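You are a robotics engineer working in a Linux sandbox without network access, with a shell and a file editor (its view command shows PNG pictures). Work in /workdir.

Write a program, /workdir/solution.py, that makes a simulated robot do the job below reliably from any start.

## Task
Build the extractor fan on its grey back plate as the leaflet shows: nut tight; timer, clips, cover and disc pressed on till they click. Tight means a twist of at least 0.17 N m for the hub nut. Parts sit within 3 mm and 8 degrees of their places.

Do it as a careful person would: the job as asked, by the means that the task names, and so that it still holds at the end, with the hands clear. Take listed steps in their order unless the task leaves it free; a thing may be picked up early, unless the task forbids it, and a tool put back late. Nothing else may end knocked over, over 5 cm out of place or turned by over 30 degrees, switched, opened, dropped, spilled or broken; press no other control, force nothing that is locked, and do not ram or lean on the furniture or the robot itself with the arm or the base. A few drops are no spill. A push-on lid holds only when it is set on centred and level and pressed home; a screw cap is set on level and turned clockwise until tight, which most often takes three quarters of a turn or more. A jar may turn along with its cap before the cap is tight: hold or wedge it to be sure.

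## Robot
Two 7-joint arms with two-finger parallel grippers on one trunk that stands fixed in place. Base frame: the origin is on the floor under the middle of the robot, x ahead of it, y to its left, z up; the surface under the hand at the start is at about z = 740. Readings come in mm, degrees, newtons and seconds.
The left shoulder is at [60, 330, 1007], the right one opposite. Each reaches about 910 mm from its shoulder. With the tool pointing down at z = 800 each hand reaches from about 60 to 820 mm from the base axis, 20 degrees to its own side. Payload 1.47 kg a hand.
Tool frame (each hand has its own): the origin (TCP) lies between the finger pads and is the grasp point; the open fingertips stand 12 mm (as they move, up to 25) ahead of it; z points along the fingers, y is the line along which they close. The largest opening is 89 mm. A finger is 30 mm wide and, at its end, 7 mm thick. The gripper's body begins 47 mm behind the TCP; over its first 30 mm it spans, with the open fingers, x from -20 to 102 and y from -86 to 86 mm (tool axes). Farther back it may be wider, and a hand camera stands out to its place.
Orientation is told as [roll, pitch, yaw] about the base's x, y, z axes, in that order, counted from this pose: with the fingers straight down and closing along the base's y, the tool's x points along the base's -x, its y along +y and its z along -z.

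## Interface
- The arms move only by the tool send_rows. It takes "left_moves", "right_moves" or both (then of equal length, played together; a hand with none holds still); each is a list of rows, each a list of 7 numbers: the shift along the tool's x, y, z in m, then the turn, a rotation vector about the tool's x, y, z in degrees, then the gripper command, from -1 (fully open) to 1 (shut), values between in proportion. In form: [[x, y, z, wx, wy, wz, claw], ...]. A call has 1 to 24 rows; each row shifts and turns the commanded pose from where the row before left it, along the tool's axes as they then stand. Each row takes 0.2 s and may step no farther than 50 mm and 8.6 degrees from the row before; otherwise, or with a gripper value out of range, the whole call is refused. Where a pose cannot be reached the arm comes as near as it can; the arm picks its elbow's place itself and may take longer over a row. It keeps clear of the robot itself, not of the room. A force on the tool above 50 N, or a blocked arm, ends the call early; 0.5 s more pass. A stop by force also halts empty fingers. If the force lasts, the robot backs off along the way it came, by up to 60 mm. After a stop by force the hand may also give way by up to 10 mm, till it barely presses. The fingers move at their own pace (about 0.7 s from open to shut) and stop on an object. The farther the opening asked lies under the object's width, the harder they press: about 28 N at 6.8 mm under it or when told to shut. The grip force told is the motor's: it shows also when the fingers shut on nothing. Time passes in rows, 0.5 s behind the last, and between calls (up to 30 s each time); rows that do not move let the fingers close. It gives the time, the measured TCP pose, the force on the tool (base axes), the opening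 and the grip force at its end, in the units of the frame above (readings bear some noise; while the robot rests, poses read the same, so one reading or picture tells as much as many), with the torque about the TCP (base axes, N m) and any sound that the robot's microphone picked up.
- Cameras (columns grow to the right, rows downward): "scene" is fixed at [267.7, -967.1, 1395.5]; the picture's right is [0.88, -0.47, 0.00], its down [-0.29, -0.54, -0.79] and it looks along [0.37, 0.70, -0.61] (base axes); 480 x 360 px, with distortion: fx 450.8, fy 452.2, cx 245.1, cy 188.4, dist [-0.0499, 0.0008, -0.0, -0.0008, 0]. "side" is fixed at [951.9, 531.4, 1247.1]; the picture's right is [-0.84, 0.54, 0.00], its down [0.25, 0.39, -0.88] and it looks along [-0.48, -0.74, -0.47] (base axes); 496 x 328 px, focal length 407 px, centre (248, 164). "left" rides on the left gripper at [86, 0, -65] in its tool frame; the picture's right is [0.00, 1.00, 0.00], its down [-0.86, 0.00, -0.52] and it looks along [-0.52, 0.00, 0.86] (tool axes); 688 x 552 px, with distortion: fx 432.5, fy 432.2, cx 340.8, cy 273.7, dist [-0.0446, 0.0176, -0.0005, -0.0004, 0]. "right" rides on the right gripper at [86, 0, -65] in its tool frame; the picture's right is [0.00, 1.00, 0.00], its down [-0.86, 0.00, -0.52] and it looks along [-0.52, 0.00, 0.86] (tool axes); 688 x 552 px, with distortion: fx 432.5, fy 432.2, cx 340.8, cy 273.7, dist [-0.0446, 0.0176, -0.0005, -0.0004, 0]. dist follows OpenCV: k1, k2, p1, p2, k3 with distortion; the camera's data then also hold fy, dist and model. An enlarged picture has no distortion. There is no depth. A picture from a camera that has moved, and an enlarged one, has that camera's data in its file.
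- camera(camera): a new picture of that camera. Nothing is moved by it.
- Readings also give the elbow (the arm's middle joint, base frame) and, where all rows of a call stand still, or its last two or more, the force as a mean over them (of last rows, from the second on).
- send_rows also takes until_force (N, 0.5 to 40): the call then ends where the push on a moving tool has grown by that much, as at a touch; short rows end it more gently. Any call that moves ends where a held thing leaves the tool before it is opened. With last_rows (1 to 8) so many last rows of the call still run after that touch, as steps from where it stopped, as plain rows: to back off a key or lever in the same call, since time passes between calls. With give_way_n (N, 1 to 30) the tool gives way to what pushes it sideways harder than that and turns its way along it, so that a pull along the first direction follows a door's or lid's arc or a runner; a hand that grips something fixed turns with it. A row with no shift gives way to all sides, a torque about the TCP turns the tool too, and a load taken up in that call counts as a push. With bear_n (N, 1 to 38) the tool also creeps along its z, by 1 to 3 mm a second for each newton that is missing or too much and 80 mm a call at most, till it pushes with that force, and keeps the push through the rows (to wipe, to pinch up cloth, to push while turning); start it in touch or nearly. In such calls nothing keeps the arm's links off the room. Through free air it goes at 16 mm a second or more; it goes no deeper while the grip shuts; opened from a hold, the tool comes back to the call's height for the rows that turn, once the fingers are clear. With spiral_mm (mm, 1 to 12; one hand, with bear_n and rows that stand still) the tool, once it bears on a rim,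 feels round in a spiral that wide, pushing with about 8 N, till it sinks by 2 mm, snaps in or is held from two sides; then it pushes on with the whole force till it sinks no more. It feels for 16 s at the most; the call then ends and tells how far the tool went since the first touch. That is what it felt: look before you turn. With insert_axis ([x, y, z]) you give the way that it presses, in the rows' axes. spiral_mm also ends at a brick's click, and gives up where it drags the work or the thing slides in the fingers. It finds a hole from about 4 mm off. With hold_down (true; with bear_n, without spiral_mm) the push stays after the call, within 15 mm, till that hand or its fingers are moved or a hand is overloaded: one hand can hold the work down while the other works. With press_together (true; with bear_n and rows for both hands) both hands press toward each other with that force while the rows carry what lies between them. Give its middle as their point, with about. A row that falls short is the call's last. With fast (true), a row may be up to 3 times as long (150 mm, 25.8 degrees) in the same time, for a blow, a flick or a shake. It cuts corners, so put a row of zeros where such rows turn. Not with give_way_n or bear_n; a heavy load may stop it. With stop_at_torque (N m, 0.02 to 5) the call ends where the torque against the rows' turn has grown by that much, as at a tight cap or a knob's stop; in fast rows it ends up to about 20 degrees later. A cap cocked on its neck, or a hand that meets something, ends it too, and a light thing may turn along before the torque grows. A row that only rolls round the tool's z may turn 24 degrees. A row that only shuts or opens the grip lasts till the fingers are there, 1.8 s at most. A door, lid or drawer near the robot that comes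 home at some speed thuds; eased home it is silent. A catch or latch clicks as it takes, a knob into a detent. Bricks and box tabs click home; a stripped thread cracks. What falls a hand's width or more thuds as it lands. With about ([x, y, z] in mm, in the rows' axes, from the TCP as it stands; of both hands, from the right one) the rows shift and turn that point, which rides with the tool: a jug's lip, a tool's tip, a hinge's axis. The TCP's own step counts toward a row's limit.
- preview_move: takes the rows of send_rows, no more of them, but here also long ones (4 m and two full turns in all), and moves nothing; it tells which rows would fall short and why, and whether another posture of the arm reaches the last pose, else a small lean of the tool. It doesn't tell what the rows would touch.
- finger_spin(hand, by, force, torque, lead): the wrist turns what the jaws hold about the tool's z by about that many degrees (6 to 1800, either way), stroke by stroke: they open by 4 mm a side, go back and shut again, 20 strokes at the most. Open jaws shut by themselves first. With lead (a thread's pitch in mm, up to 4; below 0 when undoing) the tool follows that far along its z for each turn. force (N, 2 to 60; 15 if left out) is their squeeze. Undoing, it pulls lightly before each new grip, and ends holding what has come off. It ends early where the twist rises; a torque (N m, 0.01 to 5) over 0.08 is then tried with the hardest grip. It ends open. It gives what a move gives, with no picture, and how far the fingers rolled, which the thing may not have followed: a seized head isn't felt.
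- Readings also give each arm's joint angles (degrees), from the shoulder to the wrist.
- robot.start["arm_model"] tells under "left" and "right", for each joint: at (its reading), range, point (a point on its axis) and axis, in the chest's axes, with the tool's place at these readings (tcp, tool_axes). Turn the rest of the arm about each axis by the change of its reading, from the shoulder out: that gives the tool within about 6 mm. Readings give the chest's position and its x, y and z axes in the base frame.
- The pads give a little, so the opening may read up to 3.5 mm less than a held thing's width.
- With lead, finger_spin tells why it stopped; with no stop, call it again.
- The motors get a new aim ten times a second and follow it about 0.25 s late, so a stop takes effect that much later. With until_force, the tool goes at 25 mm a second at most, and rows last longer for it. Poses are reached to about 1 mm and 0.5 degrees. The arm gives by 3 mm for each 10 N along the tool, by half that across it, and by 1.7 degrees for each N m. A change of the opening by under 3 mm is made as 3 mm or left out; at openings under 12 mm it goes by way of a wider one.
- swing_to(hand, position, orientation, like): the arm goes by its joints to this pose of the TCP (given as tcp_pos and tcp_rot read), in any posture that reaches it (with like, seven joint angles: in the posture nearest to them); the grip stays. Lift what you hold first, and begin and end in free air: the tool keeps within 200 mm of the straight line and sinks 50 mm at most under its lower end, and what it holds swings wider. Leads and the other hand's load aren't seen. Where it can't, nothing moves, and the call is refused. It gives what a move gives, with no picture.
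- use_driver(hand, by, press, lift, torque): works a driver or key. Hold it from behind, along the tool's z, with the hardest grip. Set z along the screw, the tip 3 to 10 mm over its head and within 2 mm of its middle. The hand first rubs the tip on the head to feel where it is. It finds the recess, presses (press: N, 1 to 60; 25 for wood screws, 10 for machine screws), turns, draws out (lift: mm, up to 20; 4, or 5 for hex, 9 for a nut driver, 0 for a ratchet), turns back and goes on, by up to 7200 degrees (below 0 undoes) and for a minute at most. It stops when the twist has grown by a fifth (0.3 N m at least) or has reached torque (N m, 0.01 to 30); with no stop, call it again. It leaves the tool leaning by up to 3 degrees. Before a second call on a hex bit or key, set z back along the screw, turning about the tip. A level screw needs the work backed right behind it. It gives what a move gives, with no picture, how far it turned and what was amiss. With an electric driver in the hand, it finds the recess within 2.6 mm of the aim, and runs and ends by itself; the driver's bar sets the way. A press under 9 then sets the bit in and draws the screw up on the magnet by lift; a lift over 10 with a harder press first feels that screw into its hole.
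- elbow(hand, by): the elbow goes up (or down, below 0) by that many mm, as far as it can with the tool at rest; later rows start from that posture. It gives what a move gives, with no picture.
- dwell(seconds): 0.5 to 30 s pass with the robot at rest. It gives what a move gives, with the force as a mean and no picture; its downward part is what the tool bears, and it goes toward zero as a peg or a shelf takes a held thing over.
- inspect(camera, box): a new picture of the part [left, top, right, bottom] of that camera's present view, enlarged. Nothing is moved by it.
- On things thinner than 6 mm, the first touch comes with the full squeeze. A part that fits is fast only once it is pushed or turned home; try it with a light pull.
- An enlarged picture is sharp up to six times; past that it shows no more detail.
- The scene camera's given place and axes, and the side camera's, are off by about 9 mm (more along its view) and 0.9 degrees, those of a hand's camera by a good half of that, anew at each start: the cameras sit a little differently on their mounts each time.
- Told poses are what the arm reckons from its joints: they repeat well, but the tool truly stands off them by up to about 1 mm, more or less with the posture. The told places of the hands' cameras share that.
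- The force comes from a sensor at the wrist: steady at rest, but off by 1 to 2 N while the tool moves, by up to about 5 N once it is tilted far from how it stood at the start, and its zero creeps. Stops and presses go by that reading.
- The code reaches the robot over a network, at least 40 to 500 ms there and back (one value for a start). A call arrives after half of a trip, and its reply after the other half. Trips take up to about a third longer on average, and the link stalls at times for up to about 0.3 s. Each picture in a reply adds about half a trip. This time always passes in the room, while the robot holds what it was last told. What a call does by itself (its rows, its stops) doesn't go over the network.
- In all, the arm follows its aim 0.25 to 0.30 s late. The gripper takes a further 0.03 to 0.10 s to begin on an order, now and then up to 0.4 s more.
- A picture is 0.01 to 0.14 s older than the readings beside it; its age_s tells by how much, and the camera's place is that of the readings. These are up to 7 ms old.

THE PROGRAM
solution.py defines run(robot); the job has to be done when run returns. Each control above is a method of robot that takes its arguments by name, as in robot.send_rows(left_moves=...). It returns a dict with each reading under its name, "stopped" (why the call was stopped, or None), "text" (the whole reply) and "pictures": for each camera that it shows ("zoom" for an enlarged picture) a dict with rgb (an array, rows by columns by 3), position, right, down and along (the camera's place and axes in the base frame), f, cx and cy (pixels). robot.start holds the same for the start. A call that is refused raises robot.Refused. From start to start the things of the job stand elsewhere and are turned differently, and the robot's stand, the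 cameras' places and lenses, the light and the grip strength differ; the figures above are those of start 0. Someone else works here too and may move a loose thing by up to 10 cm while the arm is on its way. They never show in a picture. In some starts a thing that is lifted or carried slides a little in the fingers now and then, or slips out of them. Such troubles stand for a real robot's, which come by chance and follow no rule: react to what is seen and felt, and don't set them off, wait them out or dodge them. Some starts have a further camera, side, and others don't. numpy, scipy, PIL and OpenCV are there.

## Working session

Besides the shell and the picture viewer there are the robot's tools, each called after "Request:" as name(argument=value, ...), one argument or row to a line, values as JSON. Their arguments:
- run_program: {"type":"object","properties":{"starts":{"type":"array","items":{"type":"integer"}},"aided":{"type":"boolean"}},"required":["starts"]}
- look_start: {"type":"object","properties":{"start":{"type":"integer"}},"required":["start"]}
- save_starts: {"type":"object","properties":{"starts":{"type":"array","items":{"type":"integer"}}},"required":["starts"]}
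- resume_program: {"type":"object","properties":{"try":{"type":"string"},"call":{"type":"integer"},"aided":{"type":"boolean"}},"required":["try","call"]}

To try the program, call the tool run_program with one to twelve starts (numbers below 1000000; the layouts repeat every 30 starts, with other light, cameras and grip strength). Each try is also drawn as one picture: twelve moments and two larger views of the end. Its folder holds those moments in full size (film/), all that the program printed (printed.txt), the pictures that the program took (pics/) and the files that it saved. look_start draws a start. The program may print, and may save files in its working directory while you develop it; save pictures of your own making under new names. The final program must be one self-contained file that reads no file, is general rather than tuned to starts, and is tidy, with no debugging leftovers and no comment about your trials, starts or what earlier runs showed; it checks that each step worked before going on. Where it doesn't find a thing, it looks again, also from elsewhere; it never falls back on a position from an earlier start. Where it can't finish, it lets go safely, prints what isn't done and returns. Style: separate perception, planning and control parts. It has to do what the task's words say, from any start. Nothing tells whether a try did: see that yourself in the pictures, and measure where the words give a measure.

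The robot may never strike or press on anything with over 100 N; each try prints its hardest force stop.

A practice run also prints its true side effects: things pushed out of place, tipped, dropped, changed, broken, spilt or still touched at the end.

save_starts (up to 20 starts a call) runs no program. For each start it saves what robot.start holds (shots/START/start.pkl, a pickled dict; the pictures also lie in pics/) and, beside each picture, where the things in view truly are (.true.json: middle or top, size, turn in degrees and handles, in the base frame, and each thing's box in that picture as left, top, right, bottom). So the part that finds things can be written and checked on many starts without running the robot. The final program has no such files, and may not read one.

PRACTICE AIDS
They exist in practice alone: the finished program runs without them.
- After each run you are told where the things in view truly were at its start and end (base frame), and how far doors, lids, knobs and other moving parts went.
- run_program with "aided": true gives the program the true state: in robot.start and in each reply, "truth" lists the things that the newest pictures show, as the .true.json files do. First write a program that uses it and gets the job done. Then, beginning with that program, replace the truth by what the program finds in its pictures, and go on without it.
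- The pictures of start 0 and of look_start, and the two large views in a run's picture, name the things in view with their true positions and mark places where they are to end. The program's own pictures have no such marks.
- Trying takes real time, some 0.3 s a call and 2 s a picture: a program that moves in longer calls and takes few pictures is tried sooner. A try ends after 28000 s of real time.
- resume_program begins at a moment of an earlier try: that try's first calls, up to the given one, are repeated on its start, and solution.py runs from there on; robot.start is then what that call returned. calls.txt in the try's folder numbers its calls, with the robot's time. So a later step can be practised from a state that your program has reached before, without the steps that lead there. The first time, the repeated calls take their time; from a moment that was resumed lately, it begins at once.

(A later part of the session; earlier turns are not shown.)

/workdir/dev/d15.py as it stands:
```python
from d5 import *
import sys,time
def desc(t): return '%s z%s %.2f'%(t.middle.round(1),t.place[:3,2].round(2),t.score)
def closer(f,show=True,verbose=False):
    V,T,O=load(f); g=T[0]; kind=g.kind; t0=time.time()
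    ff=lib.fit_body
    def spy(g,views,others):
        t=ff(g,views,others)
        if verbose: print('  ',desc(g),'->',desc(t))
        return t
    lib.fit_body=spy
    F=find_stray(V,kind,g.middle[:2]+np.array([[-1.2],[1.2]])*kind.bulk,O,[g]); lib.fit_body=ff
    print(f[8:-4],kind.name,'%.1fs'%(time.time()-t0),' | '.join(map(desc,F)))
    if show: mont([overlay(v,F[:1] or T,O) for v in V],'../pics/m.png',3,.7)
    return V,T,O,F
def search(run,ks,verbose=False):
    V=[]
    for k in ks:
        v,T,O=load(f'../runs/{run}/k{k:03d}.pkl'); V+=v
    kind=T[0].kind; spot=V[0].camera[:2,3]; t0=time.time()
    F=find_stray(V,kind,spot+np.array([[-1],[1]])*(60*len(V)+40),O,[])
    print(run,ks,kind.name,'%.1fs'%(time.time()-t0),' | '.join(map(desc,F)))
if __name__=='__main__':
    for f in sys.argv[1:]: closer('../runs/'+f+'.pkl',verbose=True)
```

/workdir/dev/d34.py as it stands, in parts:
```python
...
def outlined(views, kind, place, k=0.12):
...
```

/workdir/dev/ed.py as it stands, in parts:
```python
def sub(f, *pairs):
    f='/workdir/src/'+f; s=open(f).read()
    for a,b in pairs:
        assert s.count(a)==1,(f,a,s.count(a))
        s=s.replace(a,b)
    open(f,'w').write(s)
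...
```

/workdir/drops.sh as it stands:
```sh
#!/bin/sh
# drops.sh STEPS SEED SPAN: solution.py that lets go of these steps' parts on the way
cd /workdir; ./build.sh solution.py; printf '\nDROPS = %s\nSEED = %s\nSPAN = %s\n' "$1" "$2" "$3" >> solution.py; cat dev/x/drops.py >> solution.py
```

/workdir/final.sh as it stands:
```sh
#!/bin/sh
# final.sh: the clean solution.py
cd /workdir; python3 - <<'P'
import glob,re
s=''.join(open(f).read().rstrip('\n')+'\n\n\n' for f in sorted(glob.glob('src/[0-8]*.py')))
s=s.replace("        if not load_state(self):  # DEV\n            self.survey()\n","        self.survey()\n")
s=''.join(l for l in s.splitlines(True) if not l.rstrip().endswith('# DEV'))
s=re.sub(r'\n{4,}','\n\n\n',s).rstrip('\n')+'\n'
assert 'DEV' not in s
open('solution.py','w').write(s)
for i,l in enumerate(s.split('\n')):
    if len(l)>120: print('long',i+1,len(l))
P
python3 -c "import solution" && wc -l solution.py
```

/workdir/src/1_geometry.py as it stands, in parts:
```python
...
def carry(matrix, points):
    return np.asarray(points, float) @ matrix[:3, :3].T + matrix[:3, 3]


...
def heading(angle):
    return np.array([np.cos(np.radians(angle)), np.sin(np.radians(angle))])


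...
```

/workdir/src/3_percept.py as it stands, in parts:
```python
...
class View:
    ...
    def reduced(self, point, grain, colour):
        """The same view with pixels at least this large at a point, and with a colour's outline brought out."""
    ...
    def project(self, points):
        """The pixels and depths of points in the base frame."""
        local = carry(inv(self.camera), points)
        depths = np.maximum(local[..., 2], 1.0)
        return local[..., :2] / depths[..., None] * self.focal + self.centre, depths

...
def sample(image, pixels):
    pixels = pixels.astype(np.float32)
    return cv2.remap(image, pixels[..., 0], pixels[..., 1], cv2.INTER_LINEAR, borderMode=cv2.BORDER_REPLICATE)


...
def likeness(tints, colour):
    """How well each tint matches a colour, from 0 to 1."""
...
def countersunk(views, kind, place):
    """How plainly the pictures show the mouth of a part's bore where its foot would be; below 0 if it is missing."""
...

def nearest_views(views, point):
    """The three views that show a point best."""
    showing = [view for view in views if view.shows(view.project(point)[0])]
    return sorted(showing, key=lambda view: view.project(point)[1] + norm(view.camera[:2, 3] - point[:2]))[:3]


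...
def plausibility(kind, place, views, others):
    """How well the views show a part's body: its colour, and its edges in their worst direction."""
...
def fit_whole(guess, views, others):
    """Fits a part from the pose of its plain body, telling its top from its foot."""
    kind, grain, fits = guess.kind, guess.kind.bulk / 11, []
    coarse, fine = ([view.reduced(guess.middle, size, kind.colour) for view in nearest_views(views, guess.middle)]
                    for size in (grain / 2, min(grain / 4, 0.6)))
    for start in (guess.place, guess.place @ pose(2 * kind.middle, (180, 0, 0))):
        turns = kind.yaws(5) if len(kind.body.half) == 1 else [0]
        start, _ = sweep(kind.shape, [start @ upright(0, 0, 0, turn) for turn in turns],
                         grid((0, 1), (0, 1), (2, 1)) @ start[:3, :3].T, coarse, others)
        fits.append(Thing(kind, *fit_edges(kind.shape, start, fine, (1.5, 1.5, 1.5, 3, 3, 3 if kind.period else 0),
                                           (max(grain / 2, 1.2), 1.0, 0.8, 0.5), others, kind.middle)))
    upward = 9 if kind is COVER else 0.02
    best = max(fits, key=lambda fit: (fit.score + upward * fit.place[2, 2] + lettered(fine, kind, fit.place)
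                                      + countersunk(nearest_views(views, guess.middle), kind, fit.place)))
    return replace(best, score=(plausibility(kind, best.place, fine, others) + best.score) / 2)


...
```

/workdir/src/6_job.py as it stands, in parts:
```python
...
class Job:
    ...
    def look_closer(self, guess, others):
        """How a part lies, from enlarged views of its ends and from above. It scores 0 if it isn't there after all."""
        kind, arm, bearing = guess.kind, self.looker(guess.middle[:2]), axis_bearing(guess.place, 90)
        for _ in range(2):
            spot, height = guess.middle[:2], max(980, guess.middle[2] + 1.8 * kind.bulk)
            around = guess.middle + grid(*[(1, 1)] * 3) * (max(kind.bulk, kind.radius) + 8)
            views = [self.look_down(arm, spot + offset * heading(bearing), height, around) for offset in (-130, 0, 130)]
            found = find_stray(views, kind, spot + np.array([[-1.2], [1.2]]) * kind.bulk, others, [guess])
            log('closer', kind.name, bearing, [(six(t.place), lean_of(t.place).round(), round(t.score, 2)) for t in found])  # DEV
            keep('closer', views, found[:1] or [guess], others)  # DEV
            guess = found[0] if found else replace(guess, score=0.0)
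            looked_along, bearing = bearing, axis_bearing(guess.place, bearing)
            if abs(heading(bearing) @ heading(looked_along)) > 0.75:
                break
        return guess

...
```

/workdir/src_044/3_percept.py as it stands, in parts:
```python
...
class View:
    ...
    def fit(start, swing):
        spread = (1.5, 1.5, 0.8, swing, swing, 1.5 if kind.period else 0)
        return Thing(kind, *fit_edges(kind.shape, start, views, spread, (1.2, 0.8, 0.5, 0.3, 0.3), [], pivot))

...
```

```bash
cd /workdir && python3 - <<'P'
import sys
sys.path.insert(0,'dev')
from ed import *
sub('3_percept.py',
('''def nearest_views(views, point):''','''def outlined(views, kind, place):
    """How plainly a part's colour reaches to the outermost points of its outline, and ends there."""
    steps = []
    for view in views:
        pixels = view.project(carry(place, kind.shape.hull))[0]
        outermost = pixels[(pixels @ heading(np.arange(0, 360, 15))).argmax(axis=0)]
        rings = outermost + np.multiply.outer((0.07, -0.07), pixels.mean(axis=0) - outermost)
        within, without = likeness(sample(view.tints, rings), kind.colour)
        steps.append(np.mean(within - without))
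    return max(sum(steps), 0.0) / max(len(steps), 1)


def nearest_views(views, point):'''),
('''    kind, grain, fits = guess.kind, guess.kind.bulk / 11, []
    coarse, fine = ([view.reduced(guess.middle, size, kind.colour) for view in nearest_views(views, guess.middle)]
                    for size in (grain / 2, min(grain / 4, 0.6)))
''','''    kind, grain, fits, views = guess.kind, guess.kind.bulk / 11, [], nearest_views(views, guess.middle)
    coarse, fine = ([view.reduced(guess.middle, size, kind.colour) for view in views]
                    for size in (grain / 2, min(grain / 4, 0.6)))
'''),
('''                                      + countersunk(nearest_views(views, guess.middle), kind, fit.place)))
    return replace(best, score=(plausibility(kind, best.place, fine, others) + best.score) / 2)
''','''                                      + countersunk(views, kind, fit.place)))
    edges = (plausibility(kind, best.place, fine, others) + best.score) / 2
    return replace(best, score=edges + 0.3 * outlined(views, kind, best.place) ** 2)
'''))
P
./final.sh && ./build.sh && cd dev && python3 -c "
from d15 import *
for f in ['060_start34/k003','060_start34/k004','060_start34/k016','058_start34/k061','046_start20/k050','058_start34/k025','058_start41/k121']: closer('../runs/'+f+'.pkl',show=False)
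"; cd ..; sed -n 110,240p src/1_geometry.py; cat src/2_shapes.py
```

```text
2045 solution.py
060_start34/k003 clip 3.0s [ 454.  -126.9  747.4] z[ 0.4  -0.92  0.02] 0.63 | [ 455.6 -126.8  751.6] z[-0.92 -0.39 -0.01] 0.56 | [ 454.2 -127.7  747.7] z[-0.04  0.02  1.  ] 0.40 | [ 456.5 -126.4  749.7] z[-0.8  -0.37  0.48] 0.35
060_start34/k004 clip 3.2s [ 453.6 -126.5  745.1] z[ 0.4  -0.91 -0.03] 0.64 | [ 456.3 -127.   746.6] z[-0.85 -0.39  0.35] 0.43 | [ 453.1 -128.4  747.4] z[0.86 0.38 0.33] 0.40 | [ 456.4 -126.9  748.5] z[-0.57 -0.24  0.79] 0.33
060_start34/k016 clip 3.0s [ 447.6 -114.6  747.8] z[ 0.45 -0.89  0.07] 0.77 | [ 449.2 -114.5  751.6] z[-0.89 -0.45 -0.02] 0.61 | [ 448.1 -115.5  748. ] z[-0.05  0.08  1.  ] 0.43 | [ 447.3 -113.7  750.1] z[ 0.16 -0.34  0.93] 0.41
058_start34/k061 clip 2.8s [ 454.9 -129.   745.6] z[-0.39  0.92 -0.03] 0.57 | [ 455.3 -126.4  747.3] z[-0.9  -0.44 -0.02] 0.45 | [ 453.1 -128.1  748.4] z[0.78 0.33 0.52] 0.34 | [ 452.5 -128.4  746.2] z[0.44 0.22 0.87] 0.34
046_start20/k050 clip 3.5s [455.8 -86.1 750.9] z[ 0.8  -0.6   0.03] 0.60 | [455.5 -87.4 756. ] z[ 0.6   0.8  -0.06] 0.54 | [456.7 -86.9 752.1] z[-0.08  0.05  1.  ] 0.40 | [454.5 -85.4 754.7] z[ 0.35 -0.29  0.89] 0.35
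058_start34/k025 mount 2.6s [ 450.1 -169.1  744.8] z[0. 0. 1.] 1.07 | [ 449.9 -170.3  747.2] z[-0.06 -0.44 -0.89] 0.41 | [ 450.3 -167.6  748. ] z[-0.05 -0.85 -0.53] 0.39 | [ 452.5 -168.9  748.8] z[ 1.   -0.03  0.  ] 0.37
058_start41/k121 cover 7.4s [ 590.1 -540.8  782.4] z[-0. -0.  1.] 1.03 | [ 579.7 -543.9  844.2] z[ 0.68 -0.37  0.63] 0.23
        def slab(start, way, low, high):
            ends = (np.array([[low + skin], [high - skin]]) - start) / np.where(abs(way) < 1e-9, 1e-9, way)
            return ends.min(axis=0), ends.max(axis=0)

        def circle(radius):
            a = (ways[:, :2] ** 2).sum(axis=1) + 1e-12
            b = (offset * ways[:, :2]).sum(axis=1)
            root = np.sqrt(np.maximum(b * b - a * ((offset ** 2).sum(axis=1) - radius ** 2), 0))
            return (-b - root) / a, (-b + root) / a

        def inside(*spans):
            spans += (slab(points[:, 2], ways[:, 2], self.bottom, self.top), (0 * lengths, lengths))
            return np.maximum(np.min([s[1] for s in spans], axis=0) - np.max([s[0] for s in spans], axis=0), 0)

        if len(self.half) == 2:
            return inside(*(slab(offset[:, k], ways[:, k], -self.half[k], self.half[k]) for k in (0, 1))) > 0.2
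        hollow = inside(circle(self.bore + skin)) if self.bore else 0
        return inside(circle(self.half[0] - skin)) - hollow > 0.2


class Shape:
    """The edges that a thing shows in pictures and the solids that it fills, in its own frame."""

    def __init__(self):
        self.points, self.tangents = np.zeros((0, 3)), np.zeros((0, 3))
        self.walls, self.solids = [], []

    def _edge(self, points, tangents):
        self.points = np.vstack([self.points, points])
        self.tangents = np.vstack([self.tangents, tangents])
        return self

    def ring(self, radius, z, at=(0, 0)):
        count = int(np.clip(4 * radius, 14, 56))
        cos, sin = heading(np.arange(count) * 360 / count)
        return self._edge(np.c_[at[0] + radius * cos, at[1] + radius * sin, 0 * cos + z], np.c_[-sin, cos, 0 * cos])

    def line(self, start, end, count=None):
        way = np.subtract(end, start, dtype=float)
        count = count or int(np.clip(norm(way) / 2.5, 4, 24))
        shares = np.linspace(0.08, 0.92, count)[:, None]
        return self._edge(start + way * shares, way / norm(way) + 0 * shares)

    def rectangle(self, half, z, at=(0, 0)):
        corners = [(at[0] + i * half[0], at[1] + j * half[1], z) for i, j in ((1, 1), (-1, 1), (-1, -1), (1, -1))]
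        for k in range(4):
            self.line(corners[k - 1], corners[k])
        return self

    def tube(self, radius, bottom, top, at=(0, 0), bore=0.0, outlined=True):
        self.solids.append(Solid(at, (radius,), bottom, top, bore))
        if outlined:
            self.walls.append(self.solids[-1])
        return self

    def box(self, half, bottom, top, at=(0, 0)):
        self.solids.append(Solid(at, half, bottom, top))
        return self

    def fence(self, half, thickness, bottom, top, at=(0, 0)):
        """Four thin walls round a rectangle."""
        t = thickness / 2
        for side in (-1, 1):
            self.box((t, half[1]), bottom, top, (at[0] + side * (half[0] - t), at[1]))
            self.box((half[0], t), bottom, top, (at[0], at[1] + side * (half[1] - t)))
        return self

    def add(self, other, place, outlined=True):
        """Takes in another shape that stands upright, and square to this one if it has boxes."""
        def moved(solids):
            return [replace(solid, at=tuple(carry(place, (*solid.at, 0))[:2]), bottom=solid.bottom + place[2, 3],
                            top=solid.top + place[2, 3]) for solid in solids]

        self.solids += moved(other.solids)
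        if outlined:
            self.walls += moved(other.walls)
            self._edge(carry(place, other.points), other.tangents @ place[:3, :3].T)
        return self

    def edges_from(self, eye):
        """All edge points and their tangents, with the outlines of round walls as this eye sees them."""
        points, tangents = [self.points], [self.tangents]
        for wall in self.walls:
            offset = eye[:2] - wall.at
            towards = np.degrees(np.arctan2(offset[1], offset[0]))
            aside = np.degrees(np.arccos(wall.half[0] / max(norm(offset), wall.half[0])))
            count = int(np.clip((wall.top - wall.bottom) / 2, 3, 18))
            heights = wall.bottom + (wall.top - wall.bottom) * np.linspace(0.12, 0.88, count)
            for side in (-1, 1):
                spot = wall.at + wall.half[0] * heading(towards + side * aside)
                points.append(np.c_[np.tile(spot, (count, 1)), heights])
                tangents.append(np.tile([0.0, 0.0, 1.0], (count, 1)))
        return np.vstack(points), np.vstack(tangents)

    def hides(self, points, eye):
        lengths = norm(eye - points, axis=1)
        ways = (eye - points) / lengths[:, None]
        hidden = np.zeros(len(points), bool)
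        for solid in self.solids:
            hidden |= solid.hides(points, ways, lengths)
        return hidden

    def clearances(self, points):
        """How far the points stay from each solid, beside or above it."""
        return [np.maximum(solid.level_distance(points), points[..., 2] - solid.top).min() for solid in self.solids]

    def rise_needed(self, points, margin):
        """How far the points have to rise to be this far above every solid that they come this near."""
        return max(np.max(solid.top + margin - points[:, 2], where=solid.level_distance(points) < margin,
                          initial=-np.inf) for solid in self.solids)

    @cached_property
    def soles(self):
        """Points round the foot of each solid."""
        ways = heading(np.arange(0, 360, 7.5)).T
        rims = [(solid, ways * solid.half[0] if len(solid.half) == 1 else np.clip(1.5 * ways, -1, 1) * solid.half)
                for solid in self.solids]
        return np.vstack([np.c_[rim + solid.at, np.full(len(rim), solid.bottom)] for solid, rim in rims])

    @cached_property
    def hull(self):
        """Points that enclose the thing, whichever way it is turned."""
        return np.vstack([self.soles, self.points])


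# ======================================================================================
# The shapes of the things
# ======================================================================================

OPEN_GAP = 88.8
PIN_ANGLES = (0, 120, 240)
PINS = [tuple(40 * heading(angle)) for angle in PIN_ANGLES]
SEAT, CUP, FRAME = (-62, 0), (68, 50), (70, -45)


def tip_ahead(gap):
    """How far the fingertips stand ahead of the TCP at this opening."""
    return np.interp(gap, (0, 18, 31, 45, 56, 67, OPEN_GAP), (24.7, 25.3, 24.9, 23.6, 22.1, 19.7, 12.2))


def finger_outline():
    """The edges along which a hand's camera sees its own open fingers against the background."""
    shape = Shape()
    for side in (-1, 1):
        pad, back = side * 44.73, side * 51.74
        shape.line((-10, pad, 11.07), (9, pad, 11.07), 20).line((-15.42, pad, 5), (-15.42, pad, -21), 20)
        shape.line((15.37, back, 7), (15.37, back, -5), 20)
        shape.line((13.6, side * 47.2, 11.75), (13.6, side * 50.7, 11.75), 12)
    return shape


def finger_solids(gap):
    shape, tip = Shape(), tip_ahead(gap)
    for side in (-1, 1):
        shape.box((16, 4.3), tip - 40, tip + 0.5, (0, side * (gap / 2 + 3.6)))
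        shape.box((8.5, 4), tip - 40, tip - 7, (0, side * (gap / 2 + 10)))
        shape.box((14, 20), tip - 70, tip - 36, (0, side * (gap / 2 + 19)))
    return shape


@lru_cache(maxsize=None)
def hand_points(gap):
    """Points all over the outside of a hand, in its tool frame."""
    tip, inner = tip_ahead(gap), gap / 2
    halves = [((-15.4, 15.4), (inner, inner + 7.4), (tip - 38, tip), 4.5),
              ((-7.5, 7.5), (inner + 7.4, inner + 13.2), (tip - 38, tip - 8), 6),
              ((-14, 14), (inner, inner + 19), (tip - 54, tip - 38), 10),
              ((-9, 9), (inner + 19, inner + 33), (tip - 60, tip - 46), 14),
              ((-9, 9), (inner + 33, min(inner + 53, 89)), (tip - 75, tip - 55), 10),
              ((-22, 22), (0, 53), (-80, -45), 11),
              ((-41, 41), (0, 56), (-260, -80), 20),
              ((-59, -32), (0, 20), (-122, -75), 14),
              ((36, 76), (0, 10), (-125, -80), 14),
              ((72, 114), (0, 16), (-100, -59), 11)]
    points = []
    for *sides, spacing in halves:
        box = np.array(list(itertools.product(*(np.linspace(a, b, int(np.ceil((b - a) / spacing)) + 1)
                                                for a, b in sides))))
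        points.append(box[((box == box.min(axis=0)) | (box == box.max(axis=0))).any(axis=1)])
    return np.vstack(points + [half * (1, -1, 1) for half in points])


def plate_shape():
    shape = Shape().box((100, 85), 0, 4).fence((96, 81), 2, 4, 12.4).fence((19, 25), 2.5, 4, 12, FRAME)
    shape.rectangle((95.9, 80.9), 12.4).rectangle((94, 79), 12.4).rectangle((93.5, 78.5), 4)
    shape.ring(27, 11.1, SEAT).ring(24.45, 11.1, SEAT).ring(23.45, 10, SEAT).tube(27, 4, 11, SEAT, 24, False)
    shape.ring(15, 17.9, CUP).ring(12.17, 17.9, CUP).ring(11.47, 16.85, CUP).tube(15, 4, 17.8, CUP, 11.9)
    shape.rectangle((4, 16), 4.06, FRAME).rectangle((19, 25), 12, FRAME).rectangle((100, 85), 4)
    for pin in PINS:
        shape.ring(1.76, 30, pin).tube(2.94, 4, 27.5, pin)
    return shape


def drum(radius, height, shoulder=None, crown=None):
    """An upright cylinder; above the height of a shoulder it narrows to the radius of its crown."""
    shape = Shape().ring(radius, 0).ring(radius, shoulder or height).tube(radius, 0, shoulder or height)
    return shape.ring(crown, height).tube(crown, 0, height, outlined=False) if crown else shape


def block(half, height):
    shape = Shape().box(half, 0, height).rectangle(half, height).rectangle(half, 0)
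    for x, y in itertools.product((-half[0], half[0]), (-half[1], half[1])):
        shape.line((x, y, 0), (x, y, height))
    return shape


def shutter_shape():
    shape = Shape().ring(23, 0).ring(20, 0).ring(23, 20).ring(20, 20).tube(23, 0, 20, bore=20)
    shape.tube(23, 0, 8, outlined=False)
    return shape.line((-19, 1.1, 12), (19, 1.1, 12)).line((-19, -1.1, 12), (19, -1.1, 12))


def motor_shape():
    shape = drum(24, 28, 26, 22).ring(24, 8.9).ring(24, 16.5).tube(3.9, 28, 65).ring(2.9, 66)
    for angle, ear in zip(PIN_ANGLES, PINS):
        shape.ring(8.5, 2.9, ear).ring(3.6, 2.9, ear).tube(8.5, 0, 2.9, ear, outlined=False)
        shape.tube(6, 0, 2.9, tuple(29 * heading(angle)), outlined=False)
    return shape


def impeller_shape():
    return Shape().ring(15, 27).ring(4.4, 27).tube(15, 0, 27).tube(50, 0, 16, outlined=False)


def cover_shape():
    shape = block((100, 85), 86.7)
    for slot, side, lip in itertools.product(range(-7, 8), (-1, 1), (-2.15, 2.15)):
        shape.line((24 * side, 10.57 * slot + lip, 86.5), (70 * side, 10.57 * slot + lip, 86.5), 3)
    for slot, x in itertools.product(range(-7, 8), (-72, 72)):
        shape.line((x, 10.57 * slot - 0.5, 87), (x, 10.57 * slot + 0.5, 87), 1)
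    return shape.ring(22, 100.4).ring(20.6, 102).ring(22, 87).tube(22, 87, 100.4).tube(20.6, 87, 102, outlined=False)


def leaflet_shape():
    """A board that leans back from its foot, which lies along the x axis."""
    shape = Shape().line((-210, 0, 2), (210, 0, 2), 48)
    for x in (-210, 210):
        shape.line((x, 0, 2), (x, 87, 162))
    for step in range(1, 14):
        depth = 195 - 144 * (step - 1) / 13
        shape.box((210, depth / 2), 0, 265 * step / 13, (0, 197 - depth / 2))
    return shape


# A colour runs from its matt to its glossy hue, and over a range of brightness. Hues are the logarithms
# of red and of blue over green, the brightness is that of green; all are counted from the table's wood.
WOOD = ((0.0, 0.0), (0.0, 0.0), (-1.0, 0.4))
GREY = ((-0.26, 0.40), (-0.17, 0.27), (-0.7, 1.0))
BLACK = ((-0.22, 0.38), (-0.06, 0.14), (-2.2, -0.65))
ORANGE = ((0.35, -0.48), (0.15, 0.06), (-0.9, 0.5))
YELLOW = ((-0.04, -0.70), (-0.12, -0.16), (-0.3, 0.7))
BRASS = ((0.11, -0.55), (-0.12, -0.22), (-1.0, 0.9))
BLUE = ((-0.66, 0.86), (-0.36, 0.60), (-1.0, 0.3))
TEAL = ((-1.12, 0.32), (-0.60, 0.30), (-0.9, 0.6))


@dataclass(eq=False)
class Kind:
    """What is known of one kind of thing beforehand."""
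    name: str
    shape: Shape
    colour: tuple
    face: Solid              # the coloured face that shows from above
    count: int = 1
    period: float = 0.0      # it looks the same after a turn by this much; 0 for a round thing
    hollow: bool = False     # it is open below, so that other things may reach into it
    lettering: tuple = ()    # the heights between which its side is printed on
    mouth: float = 0.0       # the radius to which its bore is countersunk at the foot

    @property
    def size(self):
        return norm(self.face.half)

    @property
    def radius(self):
        return norm(self.shape.soles[:, :2], axis=1).max()

    @property
    def body(self):
        return self.shape.solids[0]

    @property
    def middle(self):
        return np.array([0, 0, self.body.top / 2])

    @property
    def bulk(self):
        """How far the body reaches from its middle."""
        return norm((*self.body.half, self.body.top / 2))

    @cached_property
    def plain(self):
        """The shape without its small features; for a round body, without all that isn't round."""
        if len(self.body.half) == 2:
            return block(self.body.half, self.body.top)
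        shape, whole = Shape(), self.shape
        ringed = abs((whole.points * whole.tangents).sum(axis=1)) < 1e-6
        shape.points, shape.tangents = whole.points[ringed], whole.tangents[ringed]
        shape.solids, shape.walls = [solid for solid in whole.solids if not any(solid.at)], whole.walls
        return shape

    def yaws(self, step):
        return np.arange(0, self.period, step) if self.period else [0.0]


def face(half, z, bore=0.0):
    return Solid((0, 0), half, z, z, bore)


PLATE = Kind('back plate', plate_shape(), GREY, face((100, 85), 9), period=360)
COVER = Kind('cover', cover_shape(), GREY, face((100, 85), 87), period=180, hollow=True)
LEAFLET = Kind('leaflet', leaflet_shape(), GREY, Solid((0, 25), (210, 25), 4, 4), period=360)
CAPACITOR = Kind('capacitor', drum(11, 40, 39, 10), YELLOW, face((10.5,), 40), lettering=(20.5, 30))
TIMER = Kind('timer', block((16, 22), 23.5).ring(5, 24), BLUE, face((16, 22), 24, 5), period=180)
SHUTTER = Kind('shutter', shutter_shape(), GREY, face((23,), 20), period=180)
MOUNT = Kind('mount', drum(7.95, 11).ring(3.4, 11).ring(4.4, 0), BLACK, face((8,), 11), count=3, mouth=4.4)
MOTOR = Kind('motor', motor_shape(), GREY, face((23,), 27), period=120)
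CLIP = Kind('clip', drum(7.5, 14, 12, 6.8).ring(3.2, 0).ring(4.5, 0), ORANGE, face((7,), 13), count=3, mouth=4.5)
IMPELLER = Kind('impeller', impeller_shape(), TEAL, face((15,), 27, 4.4))
NUT = Kind('nut', drum(12.3, 12).ring(4.2, 12).ring(5.3, 0), BRASS, face((12,), 12, 4.2), mouth=5.3)
DISC = Kind('disc', drum(28, 18, 15, 26).ring(23, 0), GREY, face((27,), 17), hollow=True)
KINDS = (PLATE, COVER, LEAFLET, CAPACITOR, TIMER, SHUTTER, MOUNT, MOTOR, CLIP, IMPELLER, NUT, DISC)


@dataclass(eq=False)
class Thing:
    kind: Kind
    place: np.ndarray
    score: float = 1.0
    lost: bool = False       # its place is no longer known
    awry: bool = False       # it didn't look right in its place
    failures: list = field(default_factory=list)   # the hands and tool poses that had no luck with it

    @property
    def middle(self):
        return carry(self.place, self.kind.middle)
```

```bash
cd /workdir && cat dev/x/drops.py; tail -n 30 runs/058_start34/solution.py | grep -E "^(DROPS|SEED|SPAN)"; grep -E "^(DROPS|SEED|SPAN)" runs/058_start34/solution.py; cat rec.sh sm.sh
```

```text
import random
DROP_KINDS = DROPS
_line_up = Job.line_up
_seen = set()
def _dropping(self, arm, step, turn):
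    rnd = random.Random(int(arm.robot.start['right_tcp_pos'][0] * 10) * 100 + len(self.done) + SEED)
    if len(self.done) not in _seen and len(self.done) in DROP_KINDS:
        _seen.add(len(self.done))
        arm.robot.drop = (rnd.uniform(*SPAN), arm.width)
    return _line_up(self, arm, step, turn)
Job.line_up = _dropping
DROPS = [4,6,8,10,11,12,13]
SEED = 77
SPAN = (0.6,1.0)
DROPS = [4,6,8,10,11,12,13]
SEED = 77
SPAN = (0.6,1.0)
#!/bin/sh
# rec.sh RUNPREFIX: the recoveries in the logs
for d in /workdir/runs/$1*; do echo "## $d $(cat $d/printed.txt | tail -3 | tr '\n' ' ')"; python3 - $d/log.txt <<'Q'
import sys,re
out=[];cur='';t=0;last=None
for l in open(sys.argv[1]):
    l=l.replace('np.float64','').replace('array',''); w=l.split()
    if not w: continue
    n=[float(x) for x in re.findall(r'-?\d+\.?\d*',l)]
    if w[0]=='.': t=n[0]
    if w[0]=='nudge': cur+=' NUDGE(%s %s)'%(w[1],[int(x) for x in n[:3]+n[6:9]])
    elif w[0]=='=====':
        cur+=' |'+w[1][:5]+'@%d'%t
    elif w[0]=='DROP': out.append(cur); cur='  DROP'
    elif w[0]=='TROUBLE': cur+=' !!'+('slip' if 'slipped' in l else l[8:70].strip())+'!!'
    elif w[0]=='guesses': cur+=' g'+str([(int(n[i]),int(n[i+1]),int(n[i+2]),n[i+6]) for i in range(2,len(n)-6,7)][:2]).replace(' ','')
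    elif w[0]=='closer': cur+=' C'+str([(int(n[i]),int(n[i+1]),int(n[i+2]),'L%d'%n[i+6],n[i+7]) for i in range(0,len(n)-7,8)][:2]).replace(' ','').replace("'",'')
    elif w[0]=='keep' and w[2]=='closer': cur+='k'+w[1]
    elif w[0]=='rescue': cur+=' R(%s c%.1f w%d s%d lean%d pitch%d)'%(w[1],n[0],n[1],n[2],n[-2],n[-1])
    elif w[0]=='.' and 'stopped' in l and 'as much as' not in l and 'torque grew' not in l and 'left the tool' not in l: cur+=' STOP('+l.split('stopped')[1][:70]+')'
out.append(cur+' end@%d'%t); print('\n'.join(out))
Q
done
#!/bin/sh
# sm.sh RUNPREFIX: short summary of logs
for d in /workdir/runs/$1*; do echo "## $d $(cat $d/printed.txt | head -3 | tr '\n' ' ')"; python3 - $d/log.txt <<'P'
import sys,re
out=[];cur=''
for l in open(sys.argv[1]):
    l=re.sub(r'\s+',' ',l).replace('[ ','[').strip(); w=l.split(' ')
    num=lambda: [float(x) for x in re.findall(r'-?\d+\.?\d*',l)]
    if l.startswith('====='): out.append(cur); cur=w[1][:5]+':'
    elif l.startswith('TROUBLE'): cur+=' !!'+l[8:70]+'!!'
    elif l.startswith('fetch'): cur+=' fetch-'+w[1]+'-t%d'%num()[6]
    elif l.startswith('moved'): cur+=' MOVED'
    elif l.startswith('held'):
        n=num()
        if n[6]<.5 or max(map(abs,n[:3]))>1.2 or max(map(abs,n[3:6]))>1.2: cur+=' held'+str(n)
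    elif l.startswith('refit'):
        n=num()
        if n[6]<.47: cur+=' refit-%s%.2f'%(w[1][:4],n[6])
    elif l.startswith('down'): cur+=' d%.1f'%num()[2]
    elif l.startswith('pushed'): cur+=' p%.1f'%num()[0]
    elif l.startswith('seated'): cur+='' if num()[6]>.55 else ' seated%.2f'%num()[6]
    elif l.startswith('twists'): cur+=' T%.2f'%num()[-1]
    elif l.startswith('stroke'): last=w[2]; cur=re.sub(r' turned\S+','',cur)+' turned'+w[2]
    elif l.startswith('calibrate'): cur+=' cal%s'%w[2]
    elif l.startswith('found'): cur+='' if num()[6]>.42 else ' weak-'+w[1]+str(num()[6])
    elif l.startswith('.'):
        if 'heard' in l: cur+=' '+l.split('heard: ')[1].split()[0]+'@%.0f'%float(re.search(r'F \[\S+ \S+ ([^\] ]+)',l).group(1))
        if 'left the tool' in l: cur+=' LEFT'
        elif 'stopped' in l and 'as much as' not in l and 'torque grew' not in l: cur+=' STOP('+l.split('stopped')[1][:80]+')'
out.append(cur); print(' | '.join(out))
P
done
```

```bash
cd /workdir && sed -i "s/log('closer', kind.name, bearing, /log('closer', kind.name, /" src/6_job.py && ./drops.sh "[0,1,2,3,7,9,11,13]" 5 "(0.15,1.0)" && tail -3 solution.py
```

```text
        arm.robot.drop = (rnd.uniform(*SPAN), arm.width)
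    return _line_up(self, arm, step, turn)
Job.line_up = _dropping
```

Request:
run_program(
  starts=[63,76,88],
)

```text
start 63: the program ran to its end; ended at 2027 s after 958 calls; force stops 1, the hardest at 50 N; side effects: none; picture: runs/062_start63/film.png
truly, at the start (base frame, mm): fan back plate middle [567.0, -260.0, 755.0], turned 10.0 degrees; motor mount middle [289.0, 65.0, 745.0], turned -95.0 degrees; motor mount middle [365.0, -145.0, 745.0], turned -149.0 degrees; motor mount middle [308.0, 101.0, 745.0], turned 127.0 degrees; fan motor middle [554.0, -59.0, 773.0], turned -65.0 degrees; impeller middle [662.0, 69.0, 753.0], turned -179.0 degrees; draught shutter middle [404.0, 112.0, 750.0], turned 86.0 degrees; capacitor middle [466.0, 243.0, 760.0], turned -166.0 degrees; push clip middle [455.0, -121.0, 747.0], turned -27.0 degrees; push clip middle [372.0, 59.0, 747.0], turned 73.0 degrees; push clip middle [306.0, -306.0, 747.0], turned 7.0 degrees; hub nut middle [407.0, -303.0, 746.0], turned 44.0 degrees; timer module middle [428.0, 18.0, 752.0], turned 100.0 degrees; grille cover middle [553.0, -507.0, 791.0], turned -97.0 degrees; trim disc middle [379.0, -368.0, 749.0], turned -86.0 degrees
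truly, at the end (base frame, mm): fan back plate middle [560.0, -194.0, 755.0], turned -16.0 degrees; motor mount middle [550.0, -156.0, 749.0], turned -143.0 degrees; motor mount middle [598.0, -206.0, 749.0], turned 150.0 degrees; motor mount middle [531.0, -222.0, 749.0], turned 21.0 degrees; fan motor middle [552.0, -202.0, 788.0], turned -136.0 degrees; impeller middle [559.0, -195.0, 796.0], turned 142.0 degrees; draught shutter middle [501.0, -176.0, 754.0], turned -16.0 degrees; capacitor middle [639.0, -166.0, 764.0], turned -43.0 degrees; push clip middle [531.0, -222.0, 766.0], turned -123.0 degrees; push clip middle [550.0, -155.0, 766.0], turned -69.0 degrees; hub nut middle [505.0, -172.0, 759.0], turned -119.0 degrees; timer module middle [614.0, -257.0, 756.0], turned 164.0 degrees; grille cover middle [553.0, -507.0, 791.0], turned -97.0 degrees; trim disc middle [379.0, -368.0, 749.0], turned -86.0 degrees
Stopped: no hand can get at the nut.
Not done: nut, cover, disc

start 76: the program ran to its end; ended at 2043 s after 991 calls; force stops 0; side effects: none; picture: runs/062_start76/film.png
truly, at the start (base frame, mm): fan back plate middle [445.0, -183.0, 755.0], turned -81.0 degrees; motor mount middle [455.0, 255.0, 745.0], turned 133.0 degrees; motor mount middle [256.0, -155.0, 745.0], turned 53.0 degrees; motor mount middle [307.0, -46.0, 745.0], turned 97.0 degrees; fan motor middle [576.0, 18.0, 773.0], turned -146.0 degrees; impeller middle [432.0, 45.0, 753.0], turned 57.0 degrees; draught shutter middle [314.0, 12.0, 750.0], turned -25.0 degrees; capacitor middle [284.0, 222.0, 760.0], turned 15.0 degrees; push clip middle [439.0, 153.0, 747.0], turned 11.0 degrees; push clip middle [235.0, -108.0, 747.0], turned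 22.0 degrees; push clip middle [276.0, 105.0, 747.0], turned -96.0 degrees; hub nut middle [560.0, 205.0, 746.0], turned -90.0 degrees; timer module middle [371.0, 348.0, 752.0], turned -99.0 degrees; grille cover middle [499.0, -449.0, 791.0], turned -66.0 degrees; trim disc middle [629.0, -159.0, 749.0], turned 143.0 degrees; leaflet middle [790.0, -150.0, 873.0], turned -87.0 degrees
truly, at the end (base frame, mm): fan back plate middle [446.0, -181.0, 755.0], turned -81.0 degrees; motor mount middle [409.0, -167.0, 749.0], turned 109.0 degrees; fan motor middle [447.0, -191.0, 788.0], turned -83.0 degrees; impeller middle [447.0, -182.0, 796.0], turned 19.0 degrees; draught shutter middle [438.0, -120.0, 754.0], turned -81.0 degrees; capacitor middle [506.0, -241.0, 764.0], turned 37.0 degrees; hub nut middle [446.0, -181.0, 816.0], turned 86.0 degrees; timer module middle [412.0, -257.0, 756.0], turned -81.0 degrees; grille cover middle [446.0, -181.0, 795.0], turned -81.0 degrees; trim disc middle [446.0, -181.0, 840.0], turned 29.0 degrees

start 88: the program ran to its end; ended at 2035 s after 1113 calls; force stops 0; side effects: none; picture: runs/062_start88/film.png
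truly, at the start (base frame, mm): fan back plate middle [468.0, -346.0, 755.0], turned -68.0 degrees; motor mount middle [327.0, -350.0, 745.0], turned -65.0 degrees; motor mount middle [308.0, -71.0, 745.0], turned 72.0 degrees; motor mount middle [286.0, -388.0, 745.0], turned 128.0 degrees; fan motor middle [672.0, -18.0, 773.0], turned -6.0 degrees; impeller middle [539.0, -53.0, 753.0], turned -2.0 degrees; draught shutter middle [448.0, -158.0, 750.0], turned 47.0 degrees; capacitor middle [387.0, 77.0, 760.0], turned 57.0 degrees; push clip middle [670.0, -306.0, 747.0], turned -83.0 degrees; push clip middle [315.0, -216.0, 747.0], turned -137.0 degrees; push clip middle [460.0, 16.0, 747.0], turned -70.0 degrees; hub nut middle [293.0, -140.0, 746.0], turned -44.0 degrees; timer module middle [252.0, -16.0, 752.0], turned -56.0 degrees; grille cover middle [543.0, -627.0, 791.0], turned 45.0 degrees; trim disc middle [297.0, -622.0, 749.0], turned -9.0 degrees
truly, at the end (base frame, mm): fan back plate middle [530.0, -332.0, 755.0], turned -69.0 degrees; fan motor middle [534.0, -341.0, 788.0], turned -71.0 degrees; impeller middle [531.0, -333.0, 796.0], turned -44.0 degrees; draught shutter middle [509.0, -273.0, 754.0], turned 111.0 degrees; capacitor middle [601.0, -378.0, 764.0], turned 20.0 degrees; push clip middle [556.0, -301.0, 766.0], turned -102.0 degrees; push clip middle [491.0, -325.0, 766.0], turned 104.0 degrees; hub nut middle [530.0, -332.0, 816.0], turned -157.0 degrees; timer module middle [513.0, -413.0, 756.0], turned 110.0 degrees; grille cover middle [530.0, -332.0, 795.0], turned 111.0 degrees; trim disc middle [530.0, -332.0, 840.0], turned -89.0 degrees
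```

```bash
cd /workdir && ./final.sh; ./rec.sh 062 | fold -w 230; ls runs/062_start63 | grep jpg | tail -22 | tr '\n' ' '
```

```text
2045 solution.py
## /workdir/runs/062_start63 Stopped: no hand can get at the nut. Not done: nut, cover, disc 
 |capac@60
  DROP !!slip!! g[(686,-155,754,0.83),(654,-151,750,0.4)] C[(686,-155,751,L91,0.82),(678,-147,758,L88,0.12)]k5 R(left c5.0 w22 s12 lean10 pitch57) g[(530,40,740,0.58),(530,40,780,0.9)] C[(531,39,740,L1,0.68)]k8 |capac@216 |timer@2
51
  DROP !!slip!! g[(426,9,740,0.62),(426,8,762,0.85)] C[(427,9,741,L2,0.97),(428,20,765,L126,0.72)]k17 |timer@304 STOP( in row 3 (right hand): the force on the tool passed its limit at 50 N) |shutt@364
  DROP !!slip!! g[(473,-147,740,0.68),(473,-147,740,0.83)] C[(473,-148,740,L1,0.96),(474,-151,748,L30,0.51)]k26 |shutt@436 |mount@474
  DROP !!slip!! g[(584,-246,743,0.95),(583,-246,758,0.56)] C[(582,-246,755,L179,0.88),(582,-252,748,L70,0.35)]k35 R(right c12.7 w16 s12 lean121 pitch57) g[(510,-140,740,0.46),(507,-133,746,0.81)] C[(506,-134,747,L89,1.0),(501,-142
,748,L91,0.42)]k38 R(right c2.6 w16 s12 lean32 pitch57) g[(510,-138,739,0.78),(510,-138,739,0.92)] C[(509,-139,740,L1,1.12),(508,-133,743,L38,0.34)]k41 |mount@691 |mount@724 |mount@756 |motor@787 |clip@821
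  DROP !!slip!! g[(461,-123,740,0.43),(465,-119,749,0.64)] C[(455,-128,750,L96,0.58),(454,-118,749,L92,0.54)]k65 R(right c3.1 w15 s12 lean39 pitch57) g[(450,-119,740,0.73),(450,-119,741,0.82)] C[(450,-119,741,L1,0.86),(449,-112,74
7,L92,0.34)]k68 |clip@930 |clip@977 |clip@1022
  DROP !!slip!! g[(461,-52,740,0.61),(461,-53,745,0.68)] C[(461,-53,754,L179,0.79),(461,-60,748,L93,0.31)]k82 R(right c10.1 w15 s12 lean121 pitch57) g[(462,-59,740,0.47),(456,-63,746,0.65)] C[(467,-65,748,L91,0.65),(457,-64,744,L7
6,0.5)]k85 C[(458,-54,747,L87,0.56),(465,-62,744,L22,0.41)]k86 R(right c2.5 w15 s12 lean30 pitch57) g[(448,-56,740,0.67),(448,-56,743,0.84)] C[(448,-57,740,L1,0.78),(449,-49,747,L93,0.32)]k89 |clip@1222 |impel@1273 !!the fingers m
issed the impeller!! |impel@1294 !!the impeller has been moved!! |impel@1298 |nut@1355
  DROP !!slip!! g[(505,-261,765,0.57),(516,-263,786,0.48)] C[(503,-273,765,L90,0.61),(499,-270,759,L40,0.3)]k106 NUDGE(right [516, -297, 794, 475, -225, 794]) g[(508,-228,760,0.46),(504,-244,766,0.44)] g[(504,-243,765,0.47),(513,-
233,758,0.42)] C[(504,-243,764,L91,0.57),(504,-243,765,L36,0.33)]k110 NUDGE(right [500, -264, 794, 500, -181, 794]) g[(506,-172,772,0.56),(508,-165,756,0.52)] C[(505,-172,771,L137,0.71),(508,-169,752,L6,0.44)]k113 NUDGE(right [491
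, -189, 804, 513, -109, 804]) g[(505,-173,769,0.59),(507,-170,768,0.53)] C[(504,-173,770,L146,0.77),(504,-173,771,L171,0.38)]k116 NUDGE(right [490, -190, 798, 512, -110, 798]) !!a part does not come to stand!! g[(506,-168,763,0.59
),(507,-169,765,0.47)] C[(505,-171,766,L179,0.65),(505,-172,764,L145,0.37)]k119 !!no hand can get at the nut!! g[(507,-169,764,0.61),(506,-169,765,0.53)] C[(505,-171,766,L179,0.65),(505,-172,764,L144,0.37)]k122 !!no hand can get a
t the nut!! g[(506,-169,764,0.6),(506,-169,766,0.55)] C[(505,-171,766,L179,0.69),(506,-166,767,L50,0.33)]k125 !!no hand can get at the nut!! g[(506,-168,763,0.58),(506,-169,766,0.55)] C[(505,-171,766,L178,0.62),(505,-170,767,L152,
0.38)]k128 !!no hand can get at the nut!! g[(506,-168,764,0.57),(506,-169,767,0.55)] C[(505,-171,765,L178,0.65),(507,-166,763,L44,0.37)]k131 !!no hand can get at the nut!! g[(506,-168,763,0.64),(506,-169,765,0.51)] C[(505,-171,765
,L179,0.71),(506,-166,765,L49,0.34)]k134 !!no hand can get at the nut!! end@2026
## /workdir/runs/062_start76 
 |capac@62
  DROP !!slip!! g[(496,-197,754,0.91),(509,-166,755,0.52)] C[(496,-198,753,L88,0.9),(496,-196,748,L57,0.53)]k6 R(left c7.0 w22 s6 lean13 pitch51) g[(567,-80,740,0.64),(568,-80,740,0.81)] C[(567,-82,740,L1,0.77)]k9 |capac@240 |time
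r@270
  DROP !!slip!! g[(364,-52,740,0.72),(364,-51,740,0.93)] C[(365,-53,740,L2,0.9),(361,-58,778,L137,0.58)]k19 |timer@359 |shutt@416
  DROP !!slip!! g[(432,-121,744,0.92),(432,-114,746,0.71)] C[(432,-121,744,L1,0.87),(431,-113,755,L52,0.37)]k28 R(left c1.2 w46 s12 lean0 pitch0) g[(568,-78,739,0.9),(568,-78,739,1.11)] C[(568,-78,740,L0,0.99),(568,-84,751,L45,0.4
2)]k31 |shutt@589 |mount@628
  DROP !!slip!! g[(401,-220,751,0.95),(528,-251,777,0.58)] C[(397,-210,751,L90,1.0),(406,-212,752,L90,0.48)]k40 R(left c5.4 w16 s12 lean32 pitch57) g[(291,-155,740,0.87),(291,-155,740,1.0)] C[(291,-156,741,L0,1.13)]k43 |mount@784 
|mount@822 |mount@855 |motor@886 |clip@916
  DROP !!slip!! g[(422,-214,751,0.8),(413,-214,747,0.66)] C[(421,-214,751,L88,0.73),(420,-204,755,L91,0.62)]k67 NUDGE(left [427, -218, 783, 390, -208, 783]) g[(382,-188,751,0.77),(388,-191,745,0.65)] C[(392,-198,753,L93,0.75),(386
,-193,747,L1,0.45)]k70 R(right c9.1 w15 s6 lean45 pitch12) g[(311,-197,740,0.6),(312,-197,742,0.87)] C[(311,-197,740,L1,0.93),(312,-191,747,L93,0.35)]k73 |clip@1098 |clip@1146 |clip@1194
  DROP !!slip!! g[(388,-122,758,0.91),(394,-121,747,0.6)] C[(387,-123,759,L180,0.92),(388,-115,752,L92,0.33)]k87 R(left c11.2 w15 s12 lean123 pitch57) g[(296,-119,739,0.5),(302,-115,748,0.88)] C[(302,-116,747,L88,0.89),(298,-125,7
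48,L92,0.62)]k90 R(left c2.5 w15 s12 lean30 pitch57) g[(290,-118,740,0.64),(290,-118,741,0.9)] C[(291,-118,741,L1,1.01),(289,-123,745,L74,0.28)]k93 |clip@1423 |impel@1470 |nut@1506
  DROP !!slip!! g[(446,-176,818,0.83),(447,-168,812,0.57)] C[(446,-176,817,L42,0.8),(448,-171,808,L3,0.36)]k108 R(left c1.2 w24 s12 lean23 pitch18) g[(308,-200,740,0.75),(309,-199,753,0.46)] C[(308,-201,740,L0,0.73)]k111 |nut@1669
 |cover@1829 |disc@1889
  DROP !!slip!! g[(633,-158,739,0.67),(633,-158,739,0.71)] C[(632,-158,740,L2,0.8),(635,-154,746,L28,0.36)]k125 |disc@1981 end@2042
## /workdir/runs/062_start88 
 |capac@57
  DROP !!slip!! g[(474,-149,750,0.91),(474,-157,762,0.49)] C[(473,-149,749,L89,0.84),(477,-148,774,L129,0.42)]k5 R(right c2.1 w22 s12 lean8 pitch57) g[(526,-156,740,0.65),(526,-156,779,0.93)] C[(526,-155,739,L1,0.77)]k8 |capac@195
 |timer@225
  DROP !!slip!! g[] g[(487,-378,771,1.0),(485,-391,768,0.84)] C[(487,-377,772,L155,0.97),(484,-391,769,L131,0.74)]k18 R(right c7.5 w44 s12 lean74 pitch57) g[(633,-193,739,0.38),(636,-204,754,0.94)] C[(628,-182,754,L90,0.93),(633,-
196,764,L160,0.58)]k21 R(right c1.1 w44 s12 lean20 pitch57) g[(630,-184,739,0.85),(630,-183,738,1.05)] C[(630,-184,739,L2,0.97)]k24 |timer@427 |shutt@483
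  DROP !!slip!! g[(449,-170,740,0.84),(449,-170,740,1.05)] C[(449,-170,740,L0,0.95),(448,-176,751,L43,0.41)]k33 |shutt@542 |mount@575
  DROP !!slip!! g[(477,-363,744,0.93),(475,-358,743,0.67)] C[(477,-363,744,L0,1.1),(477,-366,750,L134,0.46)]k42 R(right c1.7 w16 s12 lean0 pitch0) g[(409,-398,740,0.83),(409,-398,741,0.98)] C[(409,-398,740,L1,1.11),(408,-393,751,L
127,0.36)]k45 |mount@686 |mount@717 |mount@745 |motor@772 |clip@802
  DROP !!slip!! g[(588,-345,744,1.01),(590,-339,747,0.53)] C[(587,-345,744,L0,0.93),(587,-352,749,L90,0.3)]k69 R(right c2.2 w15 s12 lean0 pitch0) g[(649,-280,739,0.73),(649,-280,739,0.9)] C[(649,-280,740,L1,1.02),(650,-274,746,L92
,0.32)]k72 |clip@908 |clip@955 |clip@998
  DROP !!slip!! g[(487,-327,759,0.94),(538,-367,781,0.48)] C[(487,-327,760,L1,0.88),(486,-320,765,L94,0.36)]k86 R(right c2.6 w15 s12 lean0 pitch0) g[(387,-359,740,0.71),(388,-360,741,0.9)] C[(388,-360,740,L1,0.98)]k89 |clip@1121 |
impel@1162 |nut@1195
  DROP !!slip!! g[(527,-334,816,0.9),(530,-332,808,0.54)] C[(527,-334,817,L0,0.87),(525,-339,827,L123,0.32)]k103 R(right c0.7 w24 s12 lean0 pitch0) g[(388,-359,740,0.8),(389,-358,738,0.62)] C[(388,-359,740,L0,0.73),(388,-364,744,L
58,0.31)]k106 |nut@1306 |cover@1466 |disc@1520
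  DROP !!slip!! g[(341,-542,739,0.34),(345,-543,750,0.37)] g[(341,-542,739,0.32),(342,-541,768,0.44)] C[(334,-540,747,L28,0.72),(336,-541,761,L164,0.7)]k121 R(right c0.1 w56 s12 lean10 pitch18) g[(332,-539,740,0.31),(327,-537,757,
0.9)] C[(326,-537,757,L179,0.86),(324,-537,764,L119,0.31)]k124 R(right c7.8 w56 s12 lean98 pitch57) g[(376,-546,740,0.31),(225,-648,763,0.61)] C[(205,-680,768,L106,0.3)]k127 C[(192,-687,767,L91,0.41),(220,-715,764,L78,0.4)]k128 C[
(221,-678,766,L76,0.46),(191,-710,763,L111,0.31)]k129 C[(220,-754,761,L78,0.43)]k130 C[(377,-545,744,L19,0.34),(379,-555,759,L59,0.25)]k131 g[(375,-545,740,0.32),(371,-548,743,0.63)] C[(369,-547,757,L172,0.76),(372,-550,755,L31,0.
43)]k133 R(right c6.2 w56 s12 lean91 pitch57) g[(372,-592,767,0.7),(225,-648,764,0.6)] C[(371,-593,767,L88,0.69)]k136 R(right c0.7 w56 s12 lean19 pitch57) !!a part does not come to stand!! g[(368,-596,740,0.62),(368,-596,738,0.68)
] C[(367,-596,738,L1,0.81),(371,-591,754,L41,0.35)]k139 |disc@1981 end@2035
k113_closer_nut.jpg k114_refit_plate.jpg k115_search_nut.jpg k116_closer_nut.jpg k117_refit_plate.jpg k118_search_nut.jpg k119_closer_nut.jpg k120_refit_plate.jpg k121_search_nut.jpg k122_closer_nut.jpg k123_refit_plate.jpg k124_search_nut.jpg k125_closer_nut.jpg k126_refit_plate.jpg k127_search_nut.jpg k128_closer_nut.jpg k129_refit_plate.jpg k130_search_nut.jpg k131_closer_nut.jpg k132_refit_plate.jpg k133_search_nut.jpg k134_closer_nut.jpg 
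```

```bash
cd /workdir && grep -n -E "refit back|moved|nudge|=====" runs/062_start63/log.txt | awk '{print}' | cut -c1-140 | (head -8; echo ...; tail -16); grep -n -A9 "^nudge" runs/062_start63/log.txt | grep -E "nudge|stopped" | cut -c1-330; python3 -c "
import cv2,numpy as np
ims=[cv2.imread(f'runs/062_start63/k{k:03d}_closer_nut.jpg') for k in (106,110,113,119)]
cv2.imwrite('pics/m.png',cv2.resize(np.vstack(ims),None,fx=.6,fy=.6))"
```

```text
43:===== capacitor
62:refit back plate [-0.17  0.13 -0.68  0.    0.   -0.18] 0.54
96:refit back plate [-0.41 -0.24 -0.27  0.    0.    0.03] 0.55
112:===== capacitor
128:refit back plate [-0.43 -0.24  0.64  0.    0.    0.  ] 0.57
142:refit back plate [ 0.37 -0.38  0.1   0.    0.   -0.13] 0.59
146:===== timer
165:refit back plate [ 0.52  0.36 -0.88  0.    0.    0.04] 0.5
...
917:nudge right [ 516.91 -297.29  794.94   90.    155.88    0.  ] [ 475.66 -225.85  794.94   90.    155.88    0.  ]
948:nudge right [ 500.78 -264.03  794.5   127.28 -127.28   -0.  ] [ 500.78 -181.53  794.5   127.28 -127.28   -0.  ]
973:nudge right [ 491.98 -189.29  804.13  -20.9  -158.76   -3.69] [ 513.33 -109.6   804.13  -20.9  -158.76   -3.69]
999:nudge right [ 490.9  -190.67  798.5   -20.9  -158.76   -3.69] [ 512.25 -110.98  798.5   -20.9  -158.76   -3.69]
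1004-   . 1659.8 r [ 496.9 -168.2  799.5] [  0.  20. -15.] F [-0.9  0.8 -1.1] T 0.08 g 0.0 22.7 j [  31   26  -17  111   19   63 -162] stops so far: 1, the hardest at 50 N stopped in row 7 (right hand): the force on the tool changed by as much as was asked; the commanded pose now lies on the row's line, as far along as the tool 
```

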